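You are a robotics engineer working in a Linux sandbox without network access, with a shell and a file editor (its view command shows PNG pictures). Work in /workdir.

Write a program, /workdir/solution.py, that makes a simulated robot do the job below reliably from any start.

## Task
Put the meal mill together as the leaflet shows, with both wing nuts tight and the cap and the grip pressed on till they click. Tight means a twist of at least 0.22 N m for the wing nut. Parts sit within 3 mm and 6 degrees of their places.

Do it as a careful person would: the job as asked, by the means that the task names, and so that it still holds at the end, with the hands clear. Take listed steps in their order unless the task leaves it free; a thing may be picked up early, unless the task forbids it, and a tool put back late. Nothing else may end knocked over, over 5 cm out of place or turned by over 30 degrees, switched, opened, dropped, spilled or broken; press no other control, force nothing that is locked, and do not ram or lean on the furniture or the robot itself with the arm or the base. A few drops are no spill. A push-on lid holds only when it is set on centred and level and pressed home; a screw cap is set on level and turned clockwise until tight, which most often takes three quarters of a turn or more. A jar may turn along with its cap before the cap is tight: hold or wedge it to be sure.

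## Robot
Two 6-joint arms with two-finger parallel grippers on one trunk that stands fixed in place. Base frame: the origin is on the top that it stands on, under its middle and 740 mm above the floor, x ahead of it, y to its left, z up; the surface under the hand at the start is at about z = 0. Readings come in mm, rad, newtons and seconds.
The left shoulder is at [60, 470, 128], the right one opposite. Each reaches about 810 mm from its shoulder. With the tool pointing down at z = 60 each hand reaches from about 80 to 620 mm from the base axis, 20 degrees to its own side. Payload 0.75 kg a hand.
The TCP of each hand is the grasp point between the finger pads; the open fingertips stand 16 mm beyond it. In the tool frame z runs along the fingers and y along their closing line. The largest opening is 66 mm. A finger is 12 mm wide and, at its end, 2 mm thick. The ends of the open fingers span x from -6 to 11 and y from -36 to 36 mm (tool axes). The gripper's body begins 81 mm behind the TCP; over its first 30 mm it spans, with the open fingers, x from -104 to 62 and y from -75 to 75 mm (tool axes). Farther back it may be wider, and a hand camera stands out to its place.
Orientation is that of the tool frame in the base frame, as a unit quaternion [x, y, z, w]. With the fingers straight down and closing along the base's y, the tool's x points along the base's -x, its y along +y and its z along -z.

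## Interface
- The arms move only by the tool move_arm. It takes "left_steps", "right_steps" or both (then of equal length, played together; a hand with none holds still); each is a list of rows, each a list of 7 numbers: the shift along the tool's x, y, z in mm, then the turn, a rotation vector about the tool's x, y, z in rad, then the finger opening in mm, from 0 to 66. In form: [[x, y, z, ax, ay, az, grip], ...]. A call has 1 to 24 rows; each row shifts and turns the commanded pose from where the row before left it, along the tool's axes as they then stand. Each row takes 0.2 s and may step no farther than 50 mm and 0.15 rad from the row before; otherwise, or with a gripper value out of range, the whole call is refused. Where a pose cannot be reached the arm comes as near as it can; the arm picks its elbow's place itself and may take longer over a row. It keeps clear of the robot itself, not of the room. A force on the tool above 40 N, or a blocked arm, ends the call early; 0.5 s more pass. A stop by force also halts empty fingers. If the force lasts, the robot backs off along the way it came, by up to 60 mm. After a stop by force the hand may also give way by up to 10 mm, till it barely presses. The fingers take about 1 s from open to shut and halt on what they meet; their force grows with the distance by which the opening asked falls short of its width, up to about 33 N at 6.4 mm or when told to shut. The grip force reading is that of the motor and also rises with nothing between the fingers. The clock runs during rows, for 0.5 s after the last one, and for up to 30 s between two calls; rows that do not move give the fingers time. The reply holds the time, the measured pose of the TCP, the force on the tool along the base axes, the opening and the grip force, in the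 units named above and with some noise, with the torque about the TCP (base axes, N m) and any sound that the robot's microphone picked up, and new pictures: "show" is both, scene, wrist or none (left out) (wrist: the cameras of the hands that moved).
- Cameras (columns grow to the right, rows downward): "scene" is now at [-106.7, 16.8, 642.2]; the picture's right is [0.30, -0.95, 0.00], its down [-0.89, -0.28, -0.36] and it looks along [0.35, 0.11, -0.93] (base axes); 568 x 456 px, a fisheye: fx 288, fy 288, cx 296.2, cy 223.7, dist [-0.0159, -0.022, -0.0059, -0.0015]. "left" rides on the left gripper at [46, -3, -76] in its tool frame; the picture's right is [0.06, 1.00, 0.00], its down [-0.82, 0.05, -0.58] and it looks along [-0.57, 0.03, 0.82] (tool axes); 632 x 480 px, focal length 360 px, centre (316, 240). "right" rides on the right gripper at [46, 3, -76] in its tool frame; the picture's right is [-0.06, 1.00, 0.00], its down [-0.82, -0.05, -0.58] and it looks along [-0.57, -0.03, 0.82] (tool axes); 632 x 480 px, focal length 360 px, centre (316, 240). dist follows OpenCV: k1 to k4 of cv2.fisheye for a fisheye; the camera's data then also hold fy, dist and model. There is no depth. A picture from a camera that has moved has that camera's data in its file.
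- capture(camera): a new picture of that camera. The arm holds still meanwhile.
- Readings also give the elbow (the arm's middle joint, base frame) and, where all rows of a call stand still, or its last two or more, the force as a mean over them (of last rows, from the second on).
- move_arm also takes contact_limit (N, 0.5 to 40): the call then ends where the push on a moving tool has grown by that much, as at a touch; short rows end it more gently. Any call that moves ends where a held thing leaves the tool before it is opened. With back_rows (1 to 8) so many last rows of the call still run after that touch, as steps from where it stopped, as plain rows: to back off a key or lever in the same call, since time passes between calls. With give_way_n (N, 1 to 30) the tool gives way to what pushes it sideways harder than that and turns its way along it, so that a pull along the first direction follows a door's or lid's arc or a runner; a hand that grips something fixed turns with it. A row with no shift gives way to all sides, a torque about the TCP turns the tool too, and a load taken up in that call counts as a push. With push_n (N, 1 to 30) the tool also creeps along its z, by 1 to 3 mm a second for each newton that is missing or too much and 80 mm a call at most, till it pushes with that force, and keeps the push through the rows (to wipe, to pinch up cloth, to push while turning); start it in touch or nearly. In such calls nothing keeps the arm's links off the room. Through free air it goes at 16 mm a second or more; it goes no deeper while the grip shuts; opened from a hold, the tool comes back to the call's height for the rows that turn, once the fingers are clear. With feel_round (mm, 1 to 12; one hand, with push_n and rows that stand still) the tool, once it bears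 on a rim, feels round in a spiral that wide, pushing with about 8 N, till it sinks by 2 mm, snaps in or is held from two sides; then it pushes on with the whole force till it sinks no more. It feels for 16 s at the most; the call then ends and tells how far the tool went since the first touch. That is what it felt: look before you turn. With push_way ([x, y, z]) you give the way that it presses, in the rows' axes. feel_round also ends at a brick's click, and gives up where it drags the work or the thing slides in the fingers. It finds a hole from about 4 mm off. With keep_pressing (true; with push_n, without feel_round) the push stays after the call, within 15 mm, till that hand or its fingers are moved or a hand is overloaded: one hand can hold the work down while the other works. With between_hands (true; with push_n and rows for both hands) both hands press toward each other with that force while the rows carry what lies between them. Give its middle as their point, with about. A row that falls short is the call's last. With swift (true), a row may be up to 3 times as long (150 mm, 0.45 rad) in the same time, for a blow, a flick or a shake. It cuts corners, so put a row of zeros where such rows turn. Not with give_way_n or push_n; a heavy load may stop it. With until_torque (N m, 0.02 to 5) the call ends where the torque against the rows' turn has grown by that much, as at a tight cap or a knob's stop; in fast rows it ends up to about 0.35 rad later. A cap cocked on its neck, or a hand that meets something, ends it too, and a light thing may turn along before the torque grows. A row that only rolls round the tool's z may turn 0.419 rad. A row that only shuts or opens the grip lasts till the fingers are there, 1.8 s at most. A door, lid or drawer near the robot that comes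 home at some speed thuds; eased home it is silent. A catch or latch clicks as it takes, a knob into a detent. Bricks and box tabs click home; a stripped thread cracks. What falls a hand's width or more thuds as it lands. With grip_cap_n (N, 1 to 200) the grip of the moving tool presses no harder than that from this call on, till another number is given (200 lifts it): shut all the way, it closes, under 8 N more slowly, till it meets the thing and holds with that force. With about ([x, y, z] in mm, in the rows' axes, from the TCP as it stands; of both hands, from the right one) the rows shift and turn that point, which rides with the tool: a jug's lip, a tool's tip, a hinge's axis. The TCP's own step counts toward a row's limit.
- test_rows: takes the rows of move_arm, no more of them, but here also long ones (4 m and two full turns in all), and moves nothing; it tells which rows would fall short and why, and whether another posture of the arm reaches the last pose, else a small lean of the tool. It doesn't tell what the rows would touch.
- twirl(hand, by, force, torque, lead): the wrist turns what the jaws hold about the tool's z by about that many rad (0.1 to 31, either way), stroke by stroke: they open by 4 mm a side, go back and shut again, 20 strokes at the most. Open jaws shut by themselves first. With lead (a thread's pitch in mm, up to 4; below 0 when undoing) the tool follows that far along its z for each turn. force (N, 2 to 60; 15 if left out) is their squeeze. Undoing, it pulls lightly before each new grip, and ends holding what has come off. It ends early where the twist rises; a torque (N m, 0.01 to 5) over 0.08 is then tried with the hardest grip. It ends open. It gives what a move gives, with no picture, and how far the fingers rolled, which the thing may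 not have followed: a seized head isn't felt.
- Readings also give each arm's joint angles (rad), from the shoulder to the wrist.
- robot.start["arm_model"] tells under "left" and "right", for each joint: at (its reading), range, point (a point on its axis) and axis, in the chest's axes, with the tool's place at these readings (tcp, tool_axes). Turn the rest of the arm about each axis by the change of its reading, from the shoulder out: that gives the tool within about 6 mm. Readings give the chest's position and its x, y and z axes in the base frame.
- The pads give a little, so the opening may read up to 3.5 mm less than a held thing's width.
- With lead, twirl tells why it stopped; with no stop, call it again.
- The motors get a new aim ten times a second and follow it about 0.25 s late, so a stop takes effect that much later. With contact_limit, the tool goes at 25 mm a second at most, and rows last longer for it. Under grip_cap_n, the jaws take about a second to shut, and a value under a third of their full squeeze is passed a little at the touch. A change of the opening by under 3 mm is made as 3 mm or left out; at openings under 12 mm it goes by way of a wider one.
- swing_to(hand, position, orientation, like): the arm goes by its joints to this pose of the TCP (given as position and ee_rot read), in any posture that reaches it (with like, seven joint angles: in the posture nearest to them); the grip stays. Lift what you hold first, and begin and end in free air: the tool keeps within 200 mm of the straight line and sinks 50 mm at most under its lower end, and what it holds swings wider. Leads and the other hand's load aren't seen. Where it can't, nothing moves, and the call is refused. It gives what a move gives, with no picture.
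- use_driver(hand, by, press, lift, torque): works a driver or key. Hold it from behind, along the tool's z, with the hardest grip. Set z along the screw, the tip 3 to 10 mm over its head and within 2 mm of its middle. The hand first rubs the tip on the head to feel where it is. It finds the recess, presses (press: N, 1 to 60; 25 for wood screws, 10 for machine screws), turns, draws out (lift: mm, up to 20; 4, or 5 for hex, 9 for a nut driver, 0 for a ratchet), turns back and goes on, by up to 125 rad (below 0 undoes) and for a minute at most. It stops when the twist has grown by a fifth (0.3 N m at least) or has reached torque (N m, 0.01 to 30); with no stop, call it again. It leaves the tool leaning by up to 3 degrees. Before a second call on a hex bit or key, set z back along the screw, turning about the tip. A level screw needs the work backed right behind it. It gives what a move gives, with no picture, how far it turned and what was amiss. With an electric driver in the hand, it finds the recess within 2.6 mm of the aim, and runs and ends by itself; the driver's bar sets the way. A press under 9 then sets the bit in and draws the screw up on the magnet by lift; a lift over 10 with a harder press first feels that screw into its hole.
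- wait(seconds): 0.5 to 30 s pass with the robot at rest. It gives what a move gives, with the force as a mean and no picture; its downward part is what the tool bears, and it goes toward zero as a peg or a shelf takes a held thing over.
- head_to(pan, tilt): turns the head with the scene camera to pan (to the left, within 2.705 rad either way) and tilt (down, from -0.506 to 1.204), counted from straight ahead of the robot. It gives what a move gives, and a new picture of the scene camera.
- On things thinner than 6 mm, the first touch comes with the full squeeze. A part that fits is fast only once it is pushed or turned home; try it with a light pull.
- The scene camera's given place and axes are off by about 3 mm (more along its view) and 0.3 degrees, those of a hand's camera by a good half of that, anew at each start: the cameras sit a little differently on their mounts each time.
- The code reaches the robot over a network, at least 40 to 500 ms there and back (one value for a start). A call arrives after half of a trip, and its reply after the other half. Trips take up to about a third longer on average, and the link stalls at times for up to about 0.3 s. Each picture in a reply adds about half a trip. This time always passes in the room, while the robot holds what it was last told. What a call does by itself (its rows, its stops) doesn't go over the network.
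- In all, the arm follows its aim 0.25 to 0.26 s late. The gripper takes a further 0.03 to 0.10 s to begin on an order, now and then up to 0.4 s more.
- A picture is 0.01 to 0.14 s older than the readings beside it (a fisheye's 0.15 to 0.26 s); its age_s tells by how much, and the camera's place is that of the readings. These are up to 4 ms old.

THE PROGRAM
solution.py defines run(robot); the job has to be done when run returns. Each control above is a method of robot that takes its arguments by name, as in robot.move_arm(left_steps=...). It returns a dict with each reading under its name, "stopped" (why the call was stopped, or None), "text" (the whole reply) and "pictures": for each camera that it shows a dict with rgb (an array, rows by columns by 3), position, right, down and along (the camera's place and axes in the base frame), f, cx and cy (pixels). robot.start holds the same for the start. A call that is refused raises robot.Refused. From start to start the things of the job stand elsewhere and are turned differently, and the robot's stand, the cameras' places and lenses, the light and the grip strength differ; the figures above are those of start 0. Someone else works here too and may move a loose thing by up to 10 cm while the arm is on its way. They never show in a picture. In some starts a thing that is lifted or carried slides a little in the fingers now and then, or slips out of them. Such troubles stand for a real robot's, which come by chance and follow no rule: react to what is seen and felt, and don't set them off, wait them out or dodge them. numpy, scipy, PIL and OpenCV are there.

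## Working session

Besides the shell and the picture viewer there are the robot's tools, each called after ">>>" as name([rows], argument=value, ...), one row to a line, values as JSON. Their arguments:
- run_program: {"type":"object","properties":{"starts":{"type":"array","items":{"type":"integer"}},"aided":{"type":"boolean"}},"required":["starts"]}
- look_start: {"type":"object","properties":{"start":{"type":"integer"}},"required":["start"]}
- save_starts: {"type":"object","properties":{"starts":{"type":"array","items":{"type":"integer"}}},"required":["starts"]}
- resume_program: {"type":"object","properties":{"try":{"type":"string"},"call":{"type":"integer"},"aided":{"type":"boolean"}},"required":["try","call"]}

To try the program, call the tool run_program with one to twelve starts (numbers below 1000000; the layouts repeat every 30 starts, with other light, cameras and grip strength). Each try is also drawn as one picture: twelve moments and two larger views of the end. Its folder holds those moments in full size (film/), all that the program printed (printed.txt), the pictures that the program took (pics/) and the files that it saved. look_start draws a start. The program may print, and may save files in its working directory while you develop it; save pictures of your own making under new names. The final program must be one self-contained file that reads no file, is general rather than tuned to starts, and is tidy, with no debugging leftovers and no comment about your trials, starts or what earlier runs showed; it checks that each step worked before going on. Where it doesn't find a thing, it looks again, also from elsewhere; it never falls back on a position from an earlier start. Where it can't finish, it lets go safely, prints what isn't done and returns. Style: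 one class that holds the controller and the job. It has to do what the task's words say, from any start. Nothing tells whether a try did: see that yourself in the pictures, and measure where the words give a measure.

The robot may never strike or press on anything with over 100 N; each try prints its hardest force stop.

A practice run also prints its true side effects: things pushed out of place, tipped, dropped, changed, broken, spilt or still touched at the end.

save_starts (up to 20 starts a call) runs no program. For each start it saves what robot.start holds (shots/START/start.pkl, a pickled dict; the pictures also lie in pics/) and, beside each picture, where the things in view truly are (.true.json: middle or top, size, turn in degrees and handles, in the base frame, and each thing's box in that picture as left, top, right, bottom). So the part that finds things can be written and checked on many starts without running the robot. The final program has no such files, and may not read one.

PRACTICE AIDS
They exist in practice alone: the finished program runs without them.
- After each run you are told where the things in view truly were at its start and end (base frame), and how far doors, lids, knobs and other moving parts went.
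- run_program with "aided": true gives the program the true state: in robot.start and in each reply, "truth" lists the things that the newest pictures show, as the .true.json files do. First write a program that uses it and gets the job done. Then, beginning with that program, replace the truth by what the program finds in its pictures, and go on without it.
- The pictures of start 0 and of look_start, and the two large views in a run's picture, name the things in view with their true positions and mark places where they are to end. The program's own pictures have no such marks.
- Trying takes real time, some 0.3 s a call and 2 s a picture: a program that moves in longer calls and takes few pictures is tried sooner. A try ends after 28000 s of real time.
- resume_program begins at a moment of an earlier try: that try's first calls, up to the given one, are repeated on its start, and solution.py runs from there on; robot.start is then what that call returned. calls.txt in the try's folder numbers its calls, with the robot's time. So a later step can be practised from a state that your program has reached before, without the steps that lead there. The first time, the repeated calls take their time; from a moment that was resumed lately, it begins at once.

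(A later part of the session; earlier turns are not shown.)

```bash
cd /workdir; ls; wc -l src/*.py tools/*.py; cat solution.py; cat cfg.json; ls runs
```

```text
__pycache__
build
cfg.json
ex
lib0.py
lib1.py
mill_d.pkl
mills.pkl
pics
ramp_out.pkl
runs
shots
solution.py
src
start0
tools
view
vis1.py
   246 src/a_geo.py
    60 src/b_models.py
   116 src/b_parts.py
   349 src/c_see.py
   283 src/d_job.py
   297 src/e_look.py
   149 src/f_plan.py
   211 src/g_work.py
    13 tools/cal1.py
    33 tools/cal2.py
    39 tools/cal3.py
    18 tools/cal4.py
    27 tools/cal5.py
    11 tools/cal6.py
    21 tools/cal7.py
    14 tools/chk1.py
     9 tools/chk2.py
    23 tools/col.py
     9 tools/crop.py
    55 tools/dev.py
    98 tools/devjob.py
    17 tools/df.py
    29 tools/dimfit.py
     7 tools/ed.py
    19 tools/find_test.py
    19 tools/fing.py
    16 tools/fric.py
    13 tools/fric2.py
    13 tools/kin_test.py
    28 tools/mill0.py
    32 tools/mill1.py
    12 tools/mill2.py
     5 tools/mill3.py
    24 tools/mill4.py
    16 tools/mont.py
    35 tools/parts0.py
    47 tools/parts1.py
    22 tools/plan_test.py
    10 tools/ramp.py
    18 tools/ramp2.py
     7 tools/rep.py
    12 tools/show.py
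    20 tools/stiff.py
     8 tools/t1.py
    11 tools/tab.py
     4 tools/v1.py
  2525 total
import sys
sys.path[:0]=['/workdir','/workdir/tools']
from devjob import *
class Dev(Logged,Assembler): pass
def run(robot):
    cfg=json.load(open('/workdir/cfg.json'));first=0
    if cfg.get('raw'): return exec(open('/workdir/'+cfg['raw']).read(),{**globals(),'robot':robot})
    if cfg.get('restore'): a=Dev.__new__(Dev);a.robot=robot
    else: a=Dev(robot)
    a.setup()
    try:
        if cfg.get('restore'):
            a.restore(glob.glob('/workdir/runs/%s*'%cfg['restore'])[0]+'/ck_%s.pkl'%cfg.get('ck',cfg['first']));first=cfg['first']
        else:
            a.find_mill();a.take_over()
            for h in SIDE: a.park(h)
            a.find_clutter();a.say('clutter',[(t.name,(inv(a.mill.pose)@t.pose)[:2,3].round(),round(np.degrees(t.pose[1,0])),round(float(t.score),2)) for t in a.things[1:]])
            a.tag='cal';V=a.calibrate();a.say('misfit',len(a.misfit),np.sqrt((a.misfit**2).mean(0)))
            a.tag='survey';V=a.survey(V);a.say('views',len(V))
            a.views_n=[v.n for v in V];a.view_poses=[v.pose for v in V]
            a.things+=from_truth(truth_things(start_no()))
        if cfg.get('pre'): exec(open('/workdir/'+cfg['pre']).read(),{**globals(),'a':a})
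        for i,st in list(enumerate(STAGES))[first:cfg.get('last',99)]:
            a.checkpoint(i);a.tag=st.name;a.say('STAGE',i,st.name)
            if not a.fit_part(st): a.say('FAILED');break
        else: a.checkpoint(cfg.get('last',99))
        if cfg.get('post'): exec(open('/workdir/'+cfg['post']).read(),{**globals(),'a':a})
    finally:
        a.checkpoint('end')
{"last":0}
003_start2
004_start2
005_start2
006_start2
007_start2
008_start12
008_start2
008_start7
009_start2
010_start2
011_start20
011_start5
012_start20
012_start5
013_start0
014_start0
015_start0
016_start0
017_start0
018_start2
019_start2
020_start0
021_start0
022_start0
023_start0
024_start0
025_start1
025_start15
025_start3
025_start7
```

```bash
cd /workdir; cat src/a_geo.py src/b_parts.py
```

```text
"""Puts the meal mill together with two arms, by sight and by touch.

Lengths are in mm and angles in rad. A pose is a 4x4 frame in the robot's base frame.
The parts are known as meshes, which are fitted to the edges in the pictures. The arms
are calibrated on the mill's body, so all planning is done in true poses.
"""
from itertools import product
from types import SimpleNamespace as Record

import cv2
import numpy as np
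from numpy import pi, radians
from numpy.linalg import inv, norm
from scipy.ndimage import percentile_filter
from scipy.optimize import least_squares
from scipy.sparse.csgraph import dijkstra
from scipy.spatial import ConvexHull, cKDTree
from scipy.spatial.transform import Rotation

# ---------------------------------------------------------------------------- frames


def spin(axis, angle):
    """The frame, or stack of frames, turned about axis 0, 1 or 2."""
    angle = np.asarray(angle, float)
    out = np.tile(np.eye(4), angle.shape + (1, 1))
    a, b = (axis + 1) % 3, (axis + 2) % 3
    out[..., a, a] = out[..., b, b] = np.cos(angle)
    out[..., b, a], out[..., a, b] = np.sin(angle), -np.sin(angle)
    return out


def rx(angle):
    return spin(0, angle)


def ry(angle):
    return spin(1, angle)


def rz(angle):
    return spin(2, angle)


def shift(x=0.0, y=0.0, z=0.0):
    """The frame, or stack of frames, shifted by x, y and z."""
    offset = np.stack(np.broadcast_arrays(x, y, z), -1)
    out = np.tile(np.eye(4), offset.shape[:-1] + (1, 1))
    out[..., :3, 3] = offset
    return out


def nudge(step):
    """The frame for a shift and a rotation vector."""
    out = shift(*step[:3])
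    out[:3, :3] = Rotation.from_rotvec(step[3:]).as_matrix()
    return out


def step_of(pose):
    """The shift and the rotation vector of a frame or of a stack of frames."""
    turn = Rotation.from_matrix(pose[..., :3, :3]).as_rotvec()
    return np.concatenate([pose[..., :3, 3], turn], -1)


def placed(pose, points):
    return np.asarray(points, float) @ pose[:3, :3].T + pose[:3, 3]


def unit(vectors):
    return vectors / (norm(vectors, axis=-1, keepdims=True) + 1e-12)


def box_corners(points):
    return np.array(list(product(*zip(points.min(0), points.max(0)))))


def between(first, last, count):
    """Poses in even steps along the straight way; the last is included, the first is not."""
    step = step_of(inv(first) @ last)
    return np.array([first @ nudge(step * (i + 1) / count) for i in range(count)])


def pointing(yaw, pitch):
    """The tool's axes with the fingers down, leant towards the heading yaw by pitch."""
    return rz(yaw) @ ry(pi - np.asarray(pitch))


# ------------------------------------------------------------------------------ arms

SIDE = {'left': -1.0, 'right': 1.0}
OTHER = {'left': 'right', 'right': 'left'}
SHOULDER = {hand: np.array([60.0, -470.0 * side, 128.0]) for hand, side in SIDE.items()}
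UPPER_ARM, ELBOW_BEND, FOREARM, HAND_LENGTH = 305.88, 0.19595, 300.0, 199.75
JOINT_LOW = np.array([-2.9, -1.7, 0.46, -2.95, 0.3, -2.95])
JOINT_HIGH = np.array([2.9, 1.17, 3.0, 2.95, 2.14, 2.95])
JOINT_FRICTION = np.array([4.0, 9.0, 7.0, 3.0, 3.0, 5.0]) * 1e-3
JOINT_LEVER = np.array([450.0, 450.0, 350.0, 200.0, 200.0, 130.0])
FULL_OPENING = 66.0


def links(hand, joints):
    """The frames of the elbow, the wrist and the tool."""
    side, q = SIDE[hand], np.moveaxis(np.asarray(joints, float), -1, 0)
    elbow = shift(*SHOULDER[hand]) @ rz(side * q[0]) @ ry(q[1] + ELBOW_BEND) @ shift(z=UPPER_ARM)
    wrist = elbow @ ry(q[2] - ELBOW_BEND - pi / 2) @ shift(x=FOREARM)
    tool = wrist @ rx(side * q[3]) @ ry(q[4]) @ rx(side * q[5]) @ ry(pi / 2) @ shift(z=HAND_LENGTH)
    return elbow, wrist, tool


def forward(hand, joints):
    return links(hand, joints)[2]


def backward(hand, pose):
    """The joints for a tool pose or a stack of them; NaN where it is too far."""
    side = SIDE[hand]
    x, y, z = np.moveaxis(pose[..., :3, 3] - pose[..., :3, 2] * HAND_LENGTH - SHOULDER[hand], -1, 0)
    heading, span = np.arctan2(y, x), np.sqrt(x * x + y * y + z * z)
    with np.errstate(invalid='ignore'):
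        inner = np.arccos((UPPER_ARM**2 + span**2 - FOREARM**2) / (2 * UPPER_ARM * span))
        elbow = np.arccos((UPPER_ARM**2 + FOREARM**2 - span**2) / (2 * UPPER_ARM * FOREARM))
    lift, bend = np.arctan2(np.hypot(x, y), z) - inner - ELBOW_BEND, pi - elbow + ELBOW_BEND
    m = ry(pi / 2 - lift - bend) @ rz(-heading) @ pose @ ry(-pi / 2)
    return np.stack([side * heading, lift, bend, side * np.arctan2(m[..., 1, 0], -m[..., 2, 0]),
                     np.arccos(np.clip(m[..., 0, 0], -1, 1)),
                     side * np.arctan2(m[..., 0, 1], m[..., 0, 2])], -1)


def joint_room(joints):
    """How far the joints are from their nearest limit; negative where there is no solution."""
    return np.nan_to_num(np.minimum(joints - JOINT_LOW, JOINT_HIGH - joints).min(-1), nan=-1.0)


def reading_pose(reply, hand):
    pose = shift(*reply[hand + '_position'])
    pose[:3, :3] = Rotation.from_quat(reply[hand + '_ee_rot']).as_matrix()
    return pose


# ---------------------------------------------------------------------------- meshes
# A loft is a stack of closed rings of points, an array of rings by points by 3.


def circle(radius, z, count=24):
    angle = np.arange(count) * 2 * pi / count
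    radius *= 1 + (pi / count) ** 2 / 3
    return np.c_[radius * np.cos(angle), radius * np.sin(angle), np.full(count, float(z))]


def square(width, z, count=24):
    ring = circle(1.0, z, count)
    ring[:, :2] *= width / 2 / abs(ring[:, :2]).max(1, keepdims=True)
    return ring


def lathe(*profile, count=24):
    """A turned shape, from (radius, z) pairs or ready rings, going out, up and in again."""
    return np.array([circle(*ring, count) if len(ring) == 2 else ring for ring in profile])


def capped(*rings):
    ends = [np.broadcast_to(ring.mean(0), ring.shape) for ring in (rings[0], rings[-1])]
    return np.array([ends[0], *rings, ends[1]])


def rectangle(x0, x1, y0, y1, z):
    return np.array([(x0, y0, z), (x1, y0, z), (x1, y1, z), (x0, y1, z)], float)


def prism(corners, z0, z1):
    return capped(*(np.c_[corners, np.full(len(corners), float(z))] for z in (z0, z1)))


def box(x0, x1, y0, y1, z0, z1):
    return capped(rectangle(x0, x1, y0, y1, z0), rectangle(x0, x1, y0, y1, z1))


def octagon(x0, x1, y0, y1, z, cut):
    return np.array([(x0 + cut, y0, z), (x1 - cut, y0, z), (x1, y0 + cut, z), (x1, y1 - cut, z),
                     (x1 - cut, y1, z), (x0 + cut, y1, z), (x0, y1 - cut, z), (x0, y0 + cut, z)], float)


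def soft_box(x0, x1, y0, y1, z0, z1, cut):
    """A box with rounded edges."""
    return capped(*(octagon(x0 + inset, x1 - inset, y0 + inset, y1 - inset, z, cut - 0.6 * inset)
                    for inset, z in ((cut, z0), (0, z0 + cut), (0, z1 - cut), (cut, z1))))


def mouth(ring, x=0.0, y=0.0):
    """The rim of a hole in an upward face."""
    top = ring + (x, y, 0.01)
    return np.array([top - (0, 0, 0.2), top, np.broadcast_to(top.mean(0), top.shape)])


def both_ways(*lofts):
    return [placed(rz(angle), loft) for loft in lofts for angle in (0, pi)]


def solid(*lofts):
    """The mesh of some lofts: corners, triangles, and edges with their two faces' normals."""
    corners, triangles, edges, normals, start = [], [], [], [], 0
    for loft in lofts:
        index = start + np.arange(loft[..., 0].size).reshape(loft.shape[:2])
        beside, next_point = np.roll(index, -1, 1), np.roll(loft, -1, 1)
        faces = unit(np.cross(next_point[1:] - loft[:-1], loft[1:] - next_point[:-1]))
        triangles += [np.dstack([index[:-1], beside[:-1], beside[1:]]),
                      np.dstack([index[:-1], beside[1:], index[1:]])]
        edges += [np.dstack([index[:-1], index[1:]]), np.dstack([index[1:-1], beside[1:-1]])]
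        normals += [np.stack([np.roll(faces, 1, 1), faces], 2), np.stack([faces[:-1], faces[1:]], 2)]
        if np.allclose(loft[0], loft[-1]):
            edges.append(np.c_[index[0], beside[0]])
            normals.append(np.stack([faces[-1], faces[0]], 1))
        corners.append(loft.reshape(-1, 3))
        start += index.size
    corners = np.concatenate(corners)
    triangles = np.concatenate([t.reshape(-1, 3) for t in triangles])
    edges = np.concatenate([e.reshape(-1, 2) for e in edges])
    normals = np.concatenate([n.reshape(-1, 2, 3) for n in normals])
    a, b, c = corners[triangles.T]
    flatness = (normals[:, 0] * normals[:, 1]).sum(1)
    keep = ((norm(corners[edges[:, 0]] - corners[edges[:, 1]], axis=1) > 1e-6)
            & (flatness < 0.99999) & (norm(normals, axis=2).min(1) > 0.5))
    return Record(corners=corners, triangles=triangles[norm(np.cross(b - a, c - a), axis=1) > 1e-6],
                  edges=edges[keep], normals=normals[keep], sharp=flatness[keep] < 0.65)


def joined(things):
    """Some things as one, with the pose of the first."""
    parts = [(inv(things[0].pose) @ thing.pose, thing.kind.mesh) for thing in things]
    starts = np.cumsum([0] + [len(mesh.corners) for _, mesh in parts])
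    columns = zip(*((placed(pose, mesh.corners), mesh.triangles + start, mesh.edges + start,
                     mesh.normals @ pose[:3, :3].T, mesh.sharp) for (pose, mesh), start in zip(parts, starts)))
    mesh = Record(**dict(zip(('corners', 'triangles', 'edges', 'normals', 'sharp'), map(np.concatenate, columns))))
    return Record(kind=Record(mesh=mesh, paint=None, colour=None), pose=things[0].pose)


def cloud_of(mesh, spacing=4.0):
    """Points spread evenly over a mesh."""
    points = []
    for triangle in mesh.corners[mesh.triangles]:
        count = int(norm(triangle - triangle[[1, 2, 0]], axis=1).max() / spacing) + 1
        u, v = np.array(np.triu_indices(count + 1)) / count
        points.append(np.c_[u, v - u, 1 - v] @ triangle)
    points = np.concatenate(points)
    return points[np.unique(np.round(points / spacing), axis=0, return_index=True)[1]]


# ------------------------------------------------------------------------- the parts
# Each has its origin in the middle of its bottom. Ears, lugs and wings lie along y.

ROUND = 24
PITCHES = (0, -12, 12, -24, 24, -33, 33, -40, 40, -44, 46, 50, 54)
STEEP_PITCHES = (*PITCHES, -50, -60, 62, -72, 72, -84, 84)


def pinches(width, spots, depth, pitches=PITCHES, headings=(0,)):
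    """Grips that close on a spot of a part, depth behind the fingertips. The first spot is best."""
    return [Record(width=width, cost=0.3 * rank + abs(pitch) / 100,
                   pose=shift(*spot) @ pointing(radians(heading), radians(pitch)) @ shift(-3, 0, depth - 16))
            for rank, spot in enumerate(spots) for heading in headings for pitch in pitches]


def round_pinches(width, z, depth=5, headings=(0,)):
    """Grips across a turned part; those off its axis are for when it lies on its side."""
    return [*pinches(width, [(0, 0, z)], depth, STEEP_PITCHES, headings),
            *(grip for x in (-2.5, 2.5) for grip in pinches(width, [(x, 0, z)], depth, (-43, -40, 47, 50), headings))]


def kind_of(colour, lofts, order=ROUND, tilts=(0,), grips=(), painted=None):
    """A kind of thing. It looks the same at order turns, and can rest at these tilts about y."""
    mesh = solid(*lofts)
    middle = (mesh.corners.min(0) + mesh.corners.max(0)) / 2
    rests = [ry(radians(tilt)) @ shift(*-middle) for tilt in tilts]
    radius = norm(mesh.corners - middle, axis=1).max()
    cloud = cloud_of(mesh, 3.0 if len(grips) or len(lofts) > 9 and radius < 200 else 6.0 if radius < 90 else 12.0)
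    return Record(colour=colour, mesh=mesh, paint=solid(*lofts[:painted]), cloud=cloud, middle=middle,
                  radius=radius, order=order,
                  rests=[shift(z=-placed(rest, mesh.corners)[:, 2].min()) @ rest for rest in rests],
                  grips=[g for g in grips if gap(placed(inv(g.pose), cloud), BODY_PLANES) > 8])


def tray_ring(inset, z):
    return octagon(inset - 29, 29 - inset, inset - 28, 60 - inset, z, 2.0)


POST = 74.0
CRANK_ARM = 110.0
LEG = np.array([(-49.6, 33.6), (-41.6, 30.6), (49.6, 30.6), (49.6, 49.6), (-49.6, 49.6)])
WING = placed(rz(pi / 2) @ rx(pi / 2),
              prism([(7.5, 2), (12, 3), (19, 12), (19, 20), (12.3, 21), (7.5, 13)], -2, 2))
PANELS = list(product(range(6, 200, 88), range(-204, 200, 102)))
WALL_PINCHES = [Record(width=2.0, cost=0.1 + abs(pitch) / 100 + abs(abs(side) - 30) / 200,
                       pose=rz(radians(side)) @ shift(48.5, 0, 47) @ ry(radians(24))
                       @ pointing(way * pi / 2, radians(pitch)) @ shift(-3, 0, -8))
                for side in (-45, -30, -15, 0, 15, 30, 45) for way in (-1, 1) for pitch in (-20, 0, 20, 35)]

KINDS = {
    'mill': kind_of('red', [
        box(-73.8, 58.8, -83.6, 83.6, 0.4, 8), box(-49.6, 49.6, -49.6, 49.6, 46.8, 73.4),
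        box(40, 49.6, -31, 31, 8, 46.8), prism(LEG, 8, 46.8)[:-1], prism(LEG[::-1] * (1, -1), 8, 46.8)[:-1],
        lathe((37, 73.4), (37, 95.2), (29.1, 95.2), (29.1, 80.1), (23.6, 80.1), (23.6, 74.2), (4.6, 74.2),
              (4.6, 74.1), count=32),
        *(lathe((5, 8), (5, 8.6), (0, 9.5), count=12) + (x, y, 0) for x in (-57.9, 43.7) for y in (-69.6, 69.6)),
        *both_ways(soft_box(-12.4, 12.4, 46, 86.1, 49.2, 72.4, 1.6), mouth(rectangle(28.8, 36.7, -6, 6, 95.2)),
                   lathe((3.85, 73), (3.85, 206.1), (2.9, 207.9), (0, 207.9), count=16) + (0, POST, 0))], 1),
    'pan': kind_of('dark', [
        soft_box(-6, 6, -60, -24, 10, 32, 1.4),
        capped(tray_ring(0, 0), tray_ring(0, 34), tray_ring(1.2, 34), tray_ring(1.2, 1.2))], 1,
        grips=pinches(12, [(0, -43, 22), (0, -48, 22)], 10, (0, -15, 15, -25, 25, -35, 35, 45), (90, 270)),
        painted=1),
    'shaft': kind_of('steel', [
        lathe((0, 0), (2.8, 0), (4, 2), (4, 22), (8, 22), (8, 27.5), square(10, 27.5), square(10, 91),
              (5, 96.6), (5, 166), square(7.1, 166), square(7.1, 178.2), (2.9, 184), (2.9, 193.2), (1.5, 196),
              (0, 196))], 4, (91.2,),
        pinches(10, [(0, 0, 135), (0, 0, 110)], 12, STEEP_PITCHES, (0, 22, 45, 68))),
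    'cone burr': kind_of('dark', [
        lathe(square(10.7, 0), (20.9, 0), (12.7, 34), square(10.7, 34), square(10.7, 0))], 4, (0, 104, 180),
        pinches(34, [(0, 0, 24), (0, 0, 16)], 8, STEEP_PITCHES, range(0, 90, 15))),
    'worm': kind_of('gold', [
        lathe(square(10.4, 0), (10.9, 0), (10.9, 32), square(10.4, 32), square(10.4, 0))], 4, (0, 90, 180),
        pinches(23, [(0, 0, 19)], 8, STEEP_PITCHES, range(0, 90, 15))),
    'ring burr': kind_of('dark', [
        lathe((23.5, 0), (28.9, 0), (28.9, 28), (23.5, 28), (23.5, 0), count=32),
        *both_ways(box(-4.8, 4.8, 28.5, 36, 8.4, 17.7))], 2, (0,),
        pinches(58, [(0, 0, 20), (0, 0, 16)], 8, STEEP_PITCHES, range(45, 136, 9))),
    'hopper': kind_of('steel', [
        lathe((31, 0), (33, 0), (33, 14.5), (58, 66), (55.8, 66), (30, 13), (23.3, 13), (23.3, 10), (31, 10),
              (31, 0), count=32),
        *both_ways(box(-12.8, 12.8, 56.5, 88, 60.2, 66), mouth(circle(5.05, 66), 0, POST))], 2,
        grips=WALL_PINCHES, painted=1),
    'spacer': kind_of('dark', [lathe((4.3, 0), (9, 0), (9, 20), (4.5, 20), (4.3, 0))], ROUND, (0, 90),
                      round_pinches(18, 12, 6)),
    'bridge': kind_of('red', [
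        box(-14, 14, -90, 90, 0, 10), mouth(circle(8.1, 10)), *both_ways(mouth(circle(4.8, 10), 0, POST))], 2,
        grips=pinches(28, [(0, 0, 5), (0, 20, 5), (0, -20, 5)], 4, PITCHES[:9], (90,))),
    'bush': kind_of('gold', [
        lathe((5.2, 0), (8, 0), (8, 10), (12.1, 10), (12.1, 22), (5.2, 22), (5.2, 0))], ROUND, (0, 90, 180),
        [*round_pinches(24, 16.5, 4), *pinches(24, [(0, 0, 14)], 4, (-140, -130, 130, 140))]),
    'wing nut': kind_of('gold', [lathe((4.3, 0), (8, 0), (8, 11), (4.3, 11), (4.3, 0)), *both_ways(WING)], 2,
                        (0, 90), [*round_pinches(38, 16), *pinches(38, [(0, 0, 16)], 5, (-8, -4, 4, 8))]),
    'setting ring': kind_of('gold', [lathe((5.2, 0), (16.4, 0), (16.4, 14), (5.3, 14), (5.2, 0))], ROUND, (0, 90),
                            round_pinches(32, 9)),
    'crank': kind_of('dark', [
        lathe((0, 0), (12, 0), (12, 14), square(7.3, 14), square(7.3, 0)), box(8, CRANK_ARM - 7, -7, 7, 5, 13),
        lathe((0, 0), (11, 0), (11, 14), (0, 14)) + (CRANK_ARM, 0, 0),
        lathe((3.9, 14), (3.9, 42.5), (2.5, 45), (0, 45), count=16) + (CRANK_ARM, 0, 0)], 1,
        grips=pinches(14, [(30, 0, 9), (45, 0, 9), (65, 0, 9)], 5, PITCHES[:9], (0, 180)), painted=3),
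    'grip': kind_of('wood', [
        lathe((0, 1), (4.2, 1), (4.2, 0), (13.1, 0), (13.1, 34.5), (15.6, 47.4), (13.3, 57), (8, 60), (0, 60))],
        ROUND, (0, 87), [*pinches(26, [(0, 0, 26)], 8, STEEP_PITCHES), *pinches(31, [(0, 0, 45)], 10)]),
    'cap': kind_of('dark', [lathe((0, 1), (3.2, 1), (3.2, 0), (10, 0), (10, 16), (6, 20), (0, 20))], ROUND,
                   (0, 90, 180), [*round_pinches(20, 10, 6), *pinches(20, [(0, 0, 9)], 5, (-140, -130, 130, 140))]),
    'block': kind_of('brown', [box(-35, 35, -55, 55, 0, 26)], 2),
    'board': kind_of('brown', [box(-50, 50, -50, 50, 0, 12),
                               *(box(x - 3, x + 3, y - 3, y + 3, 12, 20) for x in (-26, 26) for y in (-26, 26))], 4),
    'rest': kind_of('dark', both_ways(box(-28, 28, 39, 51, 0, 12)), 2),
    'tin': kind_of('gold', [lathe((66, 0), (66, 150)), lathe((66, 150), (66, 176), (0, 176))], painted=1),
    'leaflet': kind_of('red', [placed(shift(-75) @ ry(-pi / 3), loft) for loft in (
        *(mouth(rectangle(x + 12, x + 36, y + 34, y + 68, 0.1)) for x, y in PANELS), box(0, 303, -209, 209, -3, 0),
        *(mouth(rectangle(x, x + 88, y, y + 102, 0)) for x, y in PANELS))], 1, painted=len(PANELS)),
}
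```

```bash
cd /workdir; cat src/b_models.py src/c_see.py
```

```text
# -------------------------------------------------------------------------- the hand

FINGER = ((-30, -15.2, 18.1, 2.8, 19.6), (16, -1.3, 8.5, -0.4, 1.3))      # z, x from, to, y from, to
FINGER_ROOT = ((-75, -24, 24, 4, 24), (-44, -27, 27, 3, 24), (-30, -18, 19, 2.8, 20))
HAND_BOXES = ((-22, 22, -76, 76, -108, -75), (20, 66, -13, 13, -92, -66), (-105, -25, -28, 28, -138, -91),
              (-33, 33, -32, 32, -235, -81))


def finger_loft(sections, opening, side=1, grow=0.0):
    return capped(*(rectangle(x0 - grow, x1 + grow,
                              *sorted(side * (opening / 2 + y) for y in (y0 - grow, y1 + grow)),
                              z + grow * (z > 0)) for z, x0, x1, y0, y1 in sections))


def fingers(opening, grow=0.0, sections=FINGER_ROOT[:2] + FINGER):
    return [finger_loft(sections, opening, side, grow) for side in (-1, 1)]


def planes_of(lofts):
    """The bounding planes of each loft's convex hull, as one padded array."""
    planes = [np.unique(ConvexHull(loft.reshape(-1, 3)).equations.round(6), axis=0) for loft in lofts]
    return np.array([np.resize(p, (max(map(len, planes)), 4)) for p in planes], np.float32)


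HAND_BODY = [box(*size) for size in HAND_BOXES]
BODY_PLANES = planes_of(HAND_BODY)
FINGER_PLANES = planes_of([finger_loft(FINGER, 0), finger_loft(FINGER_ROOT, 0)])
HAND_CLOUD = cloud_of(solid(*HAND_BODY, *fingers(FULL_OPENING)), 10)
HAND_CORNERS = np.unique(np.concatenate([loft[1:-1].reshape(-1, 3) for loft in (*HAND_BODY, *fingers(1.0))]), axis=0)


def within(points, low, high):
    """The points that lie inside a box."""
    (x, y, z), low, high = points.T, np.float32(low), np.float32(high)
    return points.take(np.flatnonzero((x > low[0]) & (x < high[0]) & (y > low[1]) & (y < high[1])
                                      & (z > low[2]) & (z < high[2])), axis=0)


def gap(points, planes):
    """The least distance, or somewhat less, of any of the points from any of the hulls."""
    if not len(points):
        return np.inf
    flat = planes.reshape(-1, 4)
    return float((flat[:, :3] @ points.T + flat[:, 3:]).reshape(*planes.shape[:2], -1).max(1).min())


def rod(start, end, radius):
    """The loft of a rod of the robot."""
    axis = unit(np.subtract(end, start))
    u = unit(np.cross(axis, (0.3, 0.5, 0.8)))
    ring = circle(radius, 0, int(radius / 2))[:, :2] @ [u, np.cross(axis, u)]
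    return np.linspace(start, end, int(norm(np.subtract(end, start)) / 14) + 2)[:, None] + ring


FEET = solid(rod((-10, 0, -10), (-70, 0, 680), 42), lathe((58, 0), (58, 60), (0, 60)),
             *(lathe((112, 0), (112, 14), (72, 16), (72, 85), (60, 90), (60, 165), (0, 165)) + shoulder * (1, 1, 0)
               for shoulder in SHOULDER.values()))
FEET_CLOUD = cloud_of(FEET, 10)


# -------------------------------------------------------------------------- pictures


def camera_pose(picture):
    pose = shift(*picture['position'])
    pose[:3, :3] = Rotation.from_matrix(np.c_[picture['right'], picture['down'], picture['along']]).as_matrix()
    return pose


def project(view, points):
    """The pixels of points that are given in the camera's frame."""
    if view.dist is None:
        return points[..., :2] / points[..., 2:] * view.focal + view.centre
    angle = np.arctan2(norm(points[..., :2], axis=-1, keepdims=True), points[..., 2:])
    radius = angle * np.polyval([*view.dist[::-1], 1], angle**2)
    return unit(points[..., :2]) * radius * view.focal + view.centre


def pixels_of(view, points):
    return project(view, placed(inv(view.pose), points))


def ground(view, pixels, z=0.0):
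    """Where the rays through some pixels meet the level z."""
    flat = (np.asarray(pixels, float) - view.centre) / view.focal
    if view.dist is not None:
        angle = radius = norm(flat, axis=-1, keepdims=True)
        for _ in range(8):
            angle = np.minimum(radius / np.polyval([*view.dist[::-1], 1], angle**2), 1.5)
        flat = unit(flat) * np.tan(angle)
    rays = np.concatenate([flat, np.ones_like(flat[..., :1])], -1) @ view.pose[:3, :3].T
    return view.pose[:3, 3] + rays * (z - view.pose[2, 3]) / np.minimum(rays[..., 2:], -1e-6)


def in_picture(view, pixels, border=4):
    size = np.array(view.image.shape[1::-1])
    return ((pixels >= border) & (pixels < size - border - 1)).all(-1)


def facing(mesh, pose):
    """The triangles that face the camera, of a mesh posed in the camera's frame."""
    triangles = placed(pose, mesh.corners)[mesh.triangles]
    a, b, c = triangles.transpose(1, 0, 2)
    return triangles[((np.cross(b - a, c - a) * a).sum(1) < 0) & (triangles[..., 2].min(1) > 1)]


def hidden(points, triangles):
    """Which points lie behind any of the triangles, both in the camera's frame."""
    out = np.zeros(len(points), bool)
    if not len(points):
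        return out
    spots, flat = points[:, :2] / points[:, 2:], triangles[..., :2] / triangles[..., 2:]
    near = ((flat.max(1) > spots.min(0)) & (flat.min(1) < spots.max(0))).all(1)
    flat, depths = flat[near], triangles[near, :, 2]
    low, high, x, y = flat.min(1), flat.max(1), spots[:, :1], spots[:, 1:]
    i, j = np.nonzero((x > low[:, 0]) & (x < high[:, 0]) & (y > low[:, 1]) & (y < high[:, 1]))
    d = flat[j] - spots[i, None]
    share = d[:, [1, 2, 0], 0] * d[:, [2, 0, 1], 1] - d[:, [1, 2, 0], 1] * d[:, [2, 0, 1], 0]
    share /= share.sum(1, keepdims=True) - 1e-18
    depth = 1 / ((share / depths[j]).sum(1) + 1e-12)
    out[i[(share.min(1) >= 0) & (depth < points[i, 2] - 0.7)]] = True
    return out


def outline(view, mesh, pose, screens=(), spacing=3.0):
    """Points along the edges that a camera sees of a mesh, with their pixels and normals."""
    seen = inv(view.pose) @ pose
    starts, ends = placed(seen, mesh.corners)[mesh.edges.T]
    front = (mesh.normals @ seen[:3, :3].T * starts[:, None]).sum(2) < 0
    shown = (front[:, 0] != front[:, 1]) | (mesh.sharp & front.all(1))
    edge = np.nonzero(shown & (starts[:, 2] > 5) & (ends[:, 2] > 5))[0]
    lengths = norm(project(view, starts[edge]) - project(view, ends[edge]), axis=1).clip(1e-6, 900)
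    marks = np.arange(spacing / 2, lengths.sum(), spacing)
    which = np.searchsorted(lengths.cumsum(), marks)
    edge, share = edge[which], 1 - (lengths.cumsum()[which] - marks) / lengths[which]
    points = starts[edge] + (ends - starts)[edge] * share[:, None]
    bare = ~hidden(points, facing(mesh, seen))
    keep = np.nonzero(bare & in_picture(view, project(view, points)))[0]
    if screens:
        keep = keep[~hidden(points[keep], np.concatenate(screens))]
    edge, share, points = edge[keep], share[keep], points[keep]
    pixels = project(view, points)
    along = unit(project(view, points + 0.1 * unit(ends - starts)[edge]) - pixels)
    return Record(points=placed(inv(seen), points), pixels=pixels, edge=edge, share=share,
                  normals=along[:, ::-1] * (-1, 1), shown=len(keep) / max(1, bare.sum()))


def find_edges(view, line, reach):
    """For each point of an outline the likeliest edge across it, and that edge's weight."""
    steps = np.arange(-reach - 1, reach + 1.01, 0.5)
    across = line.pixels[:, None] + steps[:, None] * line.normals[:, None]
    along = (line.normals[:, ::-1] * (1, -1))[:, None]
    colours = sum(cv2.remap(view.image, (across + k * along).astype(np.float32), None, cv2.INTER_LINEAR,
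                            borderMode=cv2.BORDER_REPLICATE) for k in (-1.5, 0, 1.5)) / 3
    slope = 100 * norm(colours[:, 2:] - colours[:, :-2], axis=2) / (colours[:, 1:-1].mean(2) + 40)
    before, here, after, steps = slope[:, :-2], slope[:, 1:-1], slope[:, 2:], steps[2:-2]
    merit = (here >= before) * (here > after) * np.sqrt(here) * np.exp(-0.5 * (steps / (0.6 * reach)) ** 2)
    best = np.arange(len(merit)), merit.argmax(1)
    curve = np.minimum(before[best] - 2 * here[best] + after[best], -1e-6)
    offset = np.clip(steps[best[1]] + 0.25 * (before[best] - after[best]) / curve, -reach, reach)
    weight = np.clip((here[best] - 2.5) / 8, 0, 1) * (merit[best] > 0)
    return line.pixels + offset[:, None] * line.normals, weight


def loose(item, sigma, pivot=None):
    """Lets refine move a thing or a view: sigma holds for the axes of the frame pivot."""
    pivot = shift(*item.pose[:3, 3]) if pivot is None else pivot
    return Record(item=item, pivot=pivot, rest=inv(pivot) @ item.pose, step=np.zeros(6),
                  sigma=np.maximum(sigma, 1e-6))


def refine(views, things, freedoms, reaches=(6, 4, 3, 2, 2), screens=(), focus=None, search=0):
    """Moves the loose things and views till the things' outlines lie on the pictures' edges.

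    Edges near the point focus count most. With search, each outline is first sought as a
    whole within so many pixels. Each thing is left with its count of outline points and
    the share of them that fit.
    """
    prior = np.concatenate([free.sigma for free in freedoms]) ** -2.0
    for whole, reach in [(True, search)] * (search > 0) + [(False, reach) for reach in reaches]:
        matches = []
        for view in views:
            faces = [(t, facing(t.kind.mesh, inv(view.pose) @ t.pose)) for t in (*things, *screens)]
            for thing in things:
                covers = [f for t, f in faces if t is not thing]
                line = outline(view, thing.kind.mesh, thing.pose, [*view.screens, *covers])
                if whole:
                    offset, score = best_shift(view, thing.kind, thing.pose, reach, covers)
                    matches.append((view, thing, line, line.pixels + offset, np.full(len(line.pixels), score)))
                elif len(line.points):
                    matches.append((view, thing, line, *find_edges(view, line, reach)))
        scale = max(0.5, reach / 4)
        for _ in range(3):
            for thing in things:
                thing.count = thing.hits = 0
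            normal, pull = np.diag(prior), prior * np.concatenate([free.step for free in freedoms])
            for view, thing, line, goal, weight in matches:
                world = placed(thing.pose, line.points)
                miss = ((pixels_of(view, world + np.r_[np.zeros((1, 3)), 0.01 * np.eye(3)][:, None]) - goal)
                        * line.normals).sum(2)
                miss, slope = miss[0], (miss[1:] - miss[0]).T / 0.01
                jacobian = np.zeros((len(miss), len(freedoms), 6))
                for i, free in enumerate(freedoms):
                    if free.item is thing or free.item is view:
                        push = slope @ free.pivot[:3, :3] * (1 if free.item is thing else -1)
                        lever = placed(inv(free.pivot), world) - free.step[:3]
                        jacobian[:, i] = np.c_[push, np.cross(lever, push)]
                jacobian = jacobian.reshape(len(miss), len(prior))
                trust = weight / (1 + (miss / scale) ** 2) ** 2 / (3 * scale**2)
                if focus is not None:
                    trust /= 1 + (norm(world - focus, axis=1) / 60) ** 2
                normal += jacobian.T @ (jacobian * trust[:, None])
                pull += jacobian.T @ (trust * miss)
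                thing.count += len(miss)
                thing.hits += weight[abs(miss) < 0.9].sum()
            for free, change in zip(freedoms, np.linalg.solve(normal, pull).reshape(-1, 6)):
                free.step = free.step - change
                free.item.pose = free.pivot @ nudge(free.step) @ free.rest
    for thing in things:
        thing.fit = thing.hits / max(thing.count, 20)


WAYS_IN = (((6, 4, 3, 2), 0), ((20, 14, 10, 7, 5, 3, 2), 0), ((7, 5, 3, 2), 22))


def improve(views, thing, sigma, pivot, hops, screens=()):
    """Refits a thing from each of some hops away, to get it off edges that are not its own.

    A hop is a step in the frame pivot, or an angle about the thing's own axis.
    """
    first, best = thing.pose, Record(merit=-np.inf)
    for number, hop in enumerate([None] * len(WAYS_IN) + hops):
        if hop is None:
            thing.pose = first
        else:
            thing.pose = pivot @ nudge(hop) @ inv(pivot) @ best.pose if np.ndim(hop) else best.pose @ rz(hop)
        reaches, search = WAYS_IN[number] if hop is None else ((9, 5, 3, 2), 0)
        refine(views, [thing], [loose(thing, sigma, pivot)], reaches, screens, search=search)
        count = count if number else thing.count
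        moved = placed(thing.pose, thing.kind.mesh.corners) - placed(first, thing.kind.mesh.corners)
        merit = 2 * thing.hits / (thing.count + count + 20) - 0.002 * norm(moved, axis=1).mean()
        if merit > best.merit + 0.01:
            best = Record(merit=merit, pose=thing.pose, fit=thing.fit)
    thing.pose, thing.fit = best.pose, best.fit


def hops_for(kind, *steps):
    """Hops both ways along (axis, size) steps, and turns for a kind that is not round."""
    turns = [] if kind.order == ROUND else np.array([13, 8, 4]) / max(kind.radius, 30)
    return [sign * hop for hop in (*(np.eye(6)[axis] * size for axis, size in steps), *turns) for sign in (1, -1)]


def edge_map(image):
    """For each pixel the direction of its edge, as a vector of twice the angle."""
    gx, gy = (cv2.Sobel(image, cv2.CV_32F, *way) / 8 for way in ((1, 0), (0, 1)))
    xx, xy, yy = (gx * gx).sum(2), (gx * gy).sum(2), (gy * gy).sum(2)
    strength = np.clip((100 * np.sqrt(xx + yy) / (image.mean(2) + 40) - 2.5) / 10, 0, 1)
    weight = strength / (np.hypot(xx - yy, 2 * xy) + 1e-6)
    return cv2.GaussianBlur(np.dstack([(xx - yy) * weight, 2 * xy * weight]), (0, 0), 0.8)


def silhouette(view, triangles):
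    """The mask that some triangles, in the camera's frame, cover in the picture."""
    mask = np.zeros(view.image.shape[:2], np.uint8)
    for corners in np.round(project(view, triangles).clip(-2000, 2000) * 16).astype(np.int32):
        cv2.fillConvexPoly(mask, corners, 1, shift=4)
    return mask


def best_shift(view, kind, pose, reach, covers=()):
    """The shift in pixels at which a thing at this pose matches the picture best, and how well.

    The match counts the edges and, for a kind that has a colour, how that fills it.
    """
    line = outline(view, kind.mesh, pose, [*view.screens, *covers], spacing=2.0)
    if len(line.pixels) < 12:
        return np.zeros(2), 0.0
    spots = np.round(line.pixels).astype(int)
    low, size = spots.min(0) - 4, np.ptp(spots, axis=0) + 9
    nx, ny = line.normals.T
    pattern = np.zeros((size[1], size[0], 3), np.float32)
    np.add.at(pattern, tuple((spots - low).T[::-1]), np.c_[nx * nx - ny * ny, 2 * nx * ny, 0 * nx] / len(nx))

    def window(layer, grow):
        return cv2.warpAffine(layer, np.c_[np.eye(2), grow - low], tuple(map(int, size + 2 * grow)))

    layers = np.dstack([window(view.edges, reach), window(view.colours.get(kind.colour, view.clear), reach)])
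    if kind.colour:
        mask, clear = window(silhouette(view, facing(kind.paint, inv(view.pose) @ pose)), 0), window(view.clear, 0)
        inside = cv2.erode(mask, np.ones((3, 3))) * clear
        around = (cv2.dilate(mask, np.ones((7, 7))) - mask) * clear
        pattern[..., 2] = inside / (inside.sum() + 1) - around / (around.sum() + 1)
        pattern /= 2
    scores = cv2.matchTemplate(layers, pattern, cv2.TM_CCORR)
    y, x = np.unravel_index(scores.argmax(), scores.shape)
    return np.array([x - reach, y - reach], float), max(0.0, scores[y, x]) * min(1.0, line.shown / 0.6) ** 0.5


def above(values, limit, softness=0.08):
    return np.clip((values - limit) / softness + 0.5, 0, 1)


def colour_maps(image, clear, table):
    """How well each pixel matches each of the things' colours, judged against the table's."""
    colour = (image + 3) / (table + 3)
    value = colour.max(2)
    coarse = cv2.resize(np.where(clear > 0, value, 1), None, fx=0.1, fy=0.1, interpolation=cv2.INTER_AREA)
    value /= cv2.resize(percentile_filter(coarse, 70, 21).clip(0.6, 1.5), value.shape[::-1])
    green, blue = colour[..., 1] / colour[..., 0], colour[..., 2] / colour[..., 1]
    grey = above(green, 0.87) * above(blue, 0.82)
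    warm = above(green, 0.56) * above(0.9, green)
    maps = {'dark': grey * above(0.62, value, 0.16), 'steel': grey * above(0.86, value, 0.2),
            'gold': above(green, 0.56) * above(0.6, blue, 0.14), 'red': above(0.56, green),
            'wood': warm * above(blue, 0.54) * above(0.84, blue) * above(value, 0.58, 0.2),
            'brown': warm * above(blue, 0.66) * above(0.8, value, 0.2)}
    return {name: (match * clear).astype(np.float32) for name, match in maps.items()}


def scale_at(view, point):
    """Pixels per mm."""
    return view.focal / norm(point - view.pose[:3, 3])


def middle_of(thing):
    return placed(thing.pose, thing.kind.middle)


def match(views, kind, pose, reach=0):
    """How well a thing at this pose suits the views, from 0 to about 1."""
    return np.mean([best_shift(view, kind, pose, reach)[1] for view in views])


def locate(views, thing, starts, reach, sigma, level=True, keep=2):
    """Tries a thing near each of the start poses and leaves it where it suits the views best.

    From a start it may shift by reach mm: on its level, or else across the first view.
    """
    view, kind, trials = views[0], thing.kind, []
    for pose in starts:
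        middle = placed(pose, kind.middle)
        scale = scale_at(view, middle)
        offset, score = best_shift(view, kind, pose, int(reach * scale))
        moved = (ground(view, pixels_of(view, middle) + offset, middle[2]) - middle if level
                 else view.pose[:3, :2] @ offset / scale)
        trials.append((score, shift(*moved) @ pose))
    results, tilts = [], []
    for _, pose in sorted(trials, key=lambda trial: -trial[0]):
        if sum(abs(tilt - pose[2, 2]) < 0.5 for tilt in tilts) >= keep:
            continue
        thing.pose = pose
        tilts.append(pose[2, 2])
        refine(views, [thing], [loose(thing, sigma, shift(*middle_of(thing)))], (6, 4, 3, 2))
        results.append((np.sqrt(match(views, kind, thing.pose) * thing.fit), thing.fit, thing.pose))
    thing.score, thing.fit, thing.pose = max(results, key=lambda result: result[0])
    return thing.score


def resting_poses(kind, x, y, z=0.0, step=20):
    """The ways that a thing can rest with its middle over a spot, in turns of step degrees."""
    poses = []
    for rest in kind.rests:
        span = 360 // kind.order if abs(rest[2, 2]) > 0.9 else 360
        poses += [shift(x, y, z) @ rz(radians(yaw)) @ rest for yaw in range(0, span, step)]
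    return poses


CELL = 3.0


def sample(view, layer, points):
    """The values of a layer of the picture at a grid of points; 0 outside of it."""
    seen = placed(inv(view.pose), points)
    return cv2.remap(layer, project(view, seen).astype(np.float32), None, cv2.INTER_LINEAR) * (seen[..., 2] > 1)


def colour_vote(views, colour, points):
    """For a grid of points, the share of the views that show a colour there."""
    total, weights = 0.0, 0.1
    for view in views:
        rays = view.pose[:3, 3] - points
        weight = (unit(rays)[..., 2] - 0.4).clip(0, 1) * (400 / norm(rays, axis=-1)) ** 2
        total = total + weight * sample(view, view.colours[colour] * view.open, points)
        weights = weights + weight * sample(view, view.open, points)
    return (total / weights).astype(np.float32)


def footprint(kind, pose):
    """A pattern of cells around a thing's middle: what it covers from above, less a band around that."""
    half = int(kind.radius / CELL) + 4
    mask = np.zeros((2 * half + 1,) * 2, np.uint8)
    corners = (placed(pose, kind.mesh.corners) - placed(pose, kind.middle))[:, 1::-1] / CELL + half
    for triangle in np.round(corners * 16).astype(np.int32)[kind.mesh.triangles]:
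        cv2.fillConvexPoly(mask, triangle, 1, shift=4)
    band = cv2.dilate(mask, np.ones((7, 7))) - cv2.dilate(mask, np.ones((3, 3)))
    return (mask / mask.sum() - 0.7 * band / band.sum()).astype(np.float32)


def likely_poses(kind, vote, cells, count):
    """The resting poses at which a kind's footprint suits a colour's vote best."""
    poses = resting_poses(kind, 0, 0, step=15)
    scores = np.array([cv2.filter2D(vote, -1, footprint(kind, pose), borderType=cv2.BORDER_CONSTANT) for pose in poses])
    best, found = scores.max(0), []
    while len(found) < count and best.max() > 0.12:
        at = np.unravel_index(best.argmax(), best.shape)
        found.append(shift(*cells[at]) @ poses[scores[:, at[0], at[1]].argmax()])
        best[norm(cells - cells[at], axis=-1) < 12 + kind.radius / 2] = 0
    return found
```

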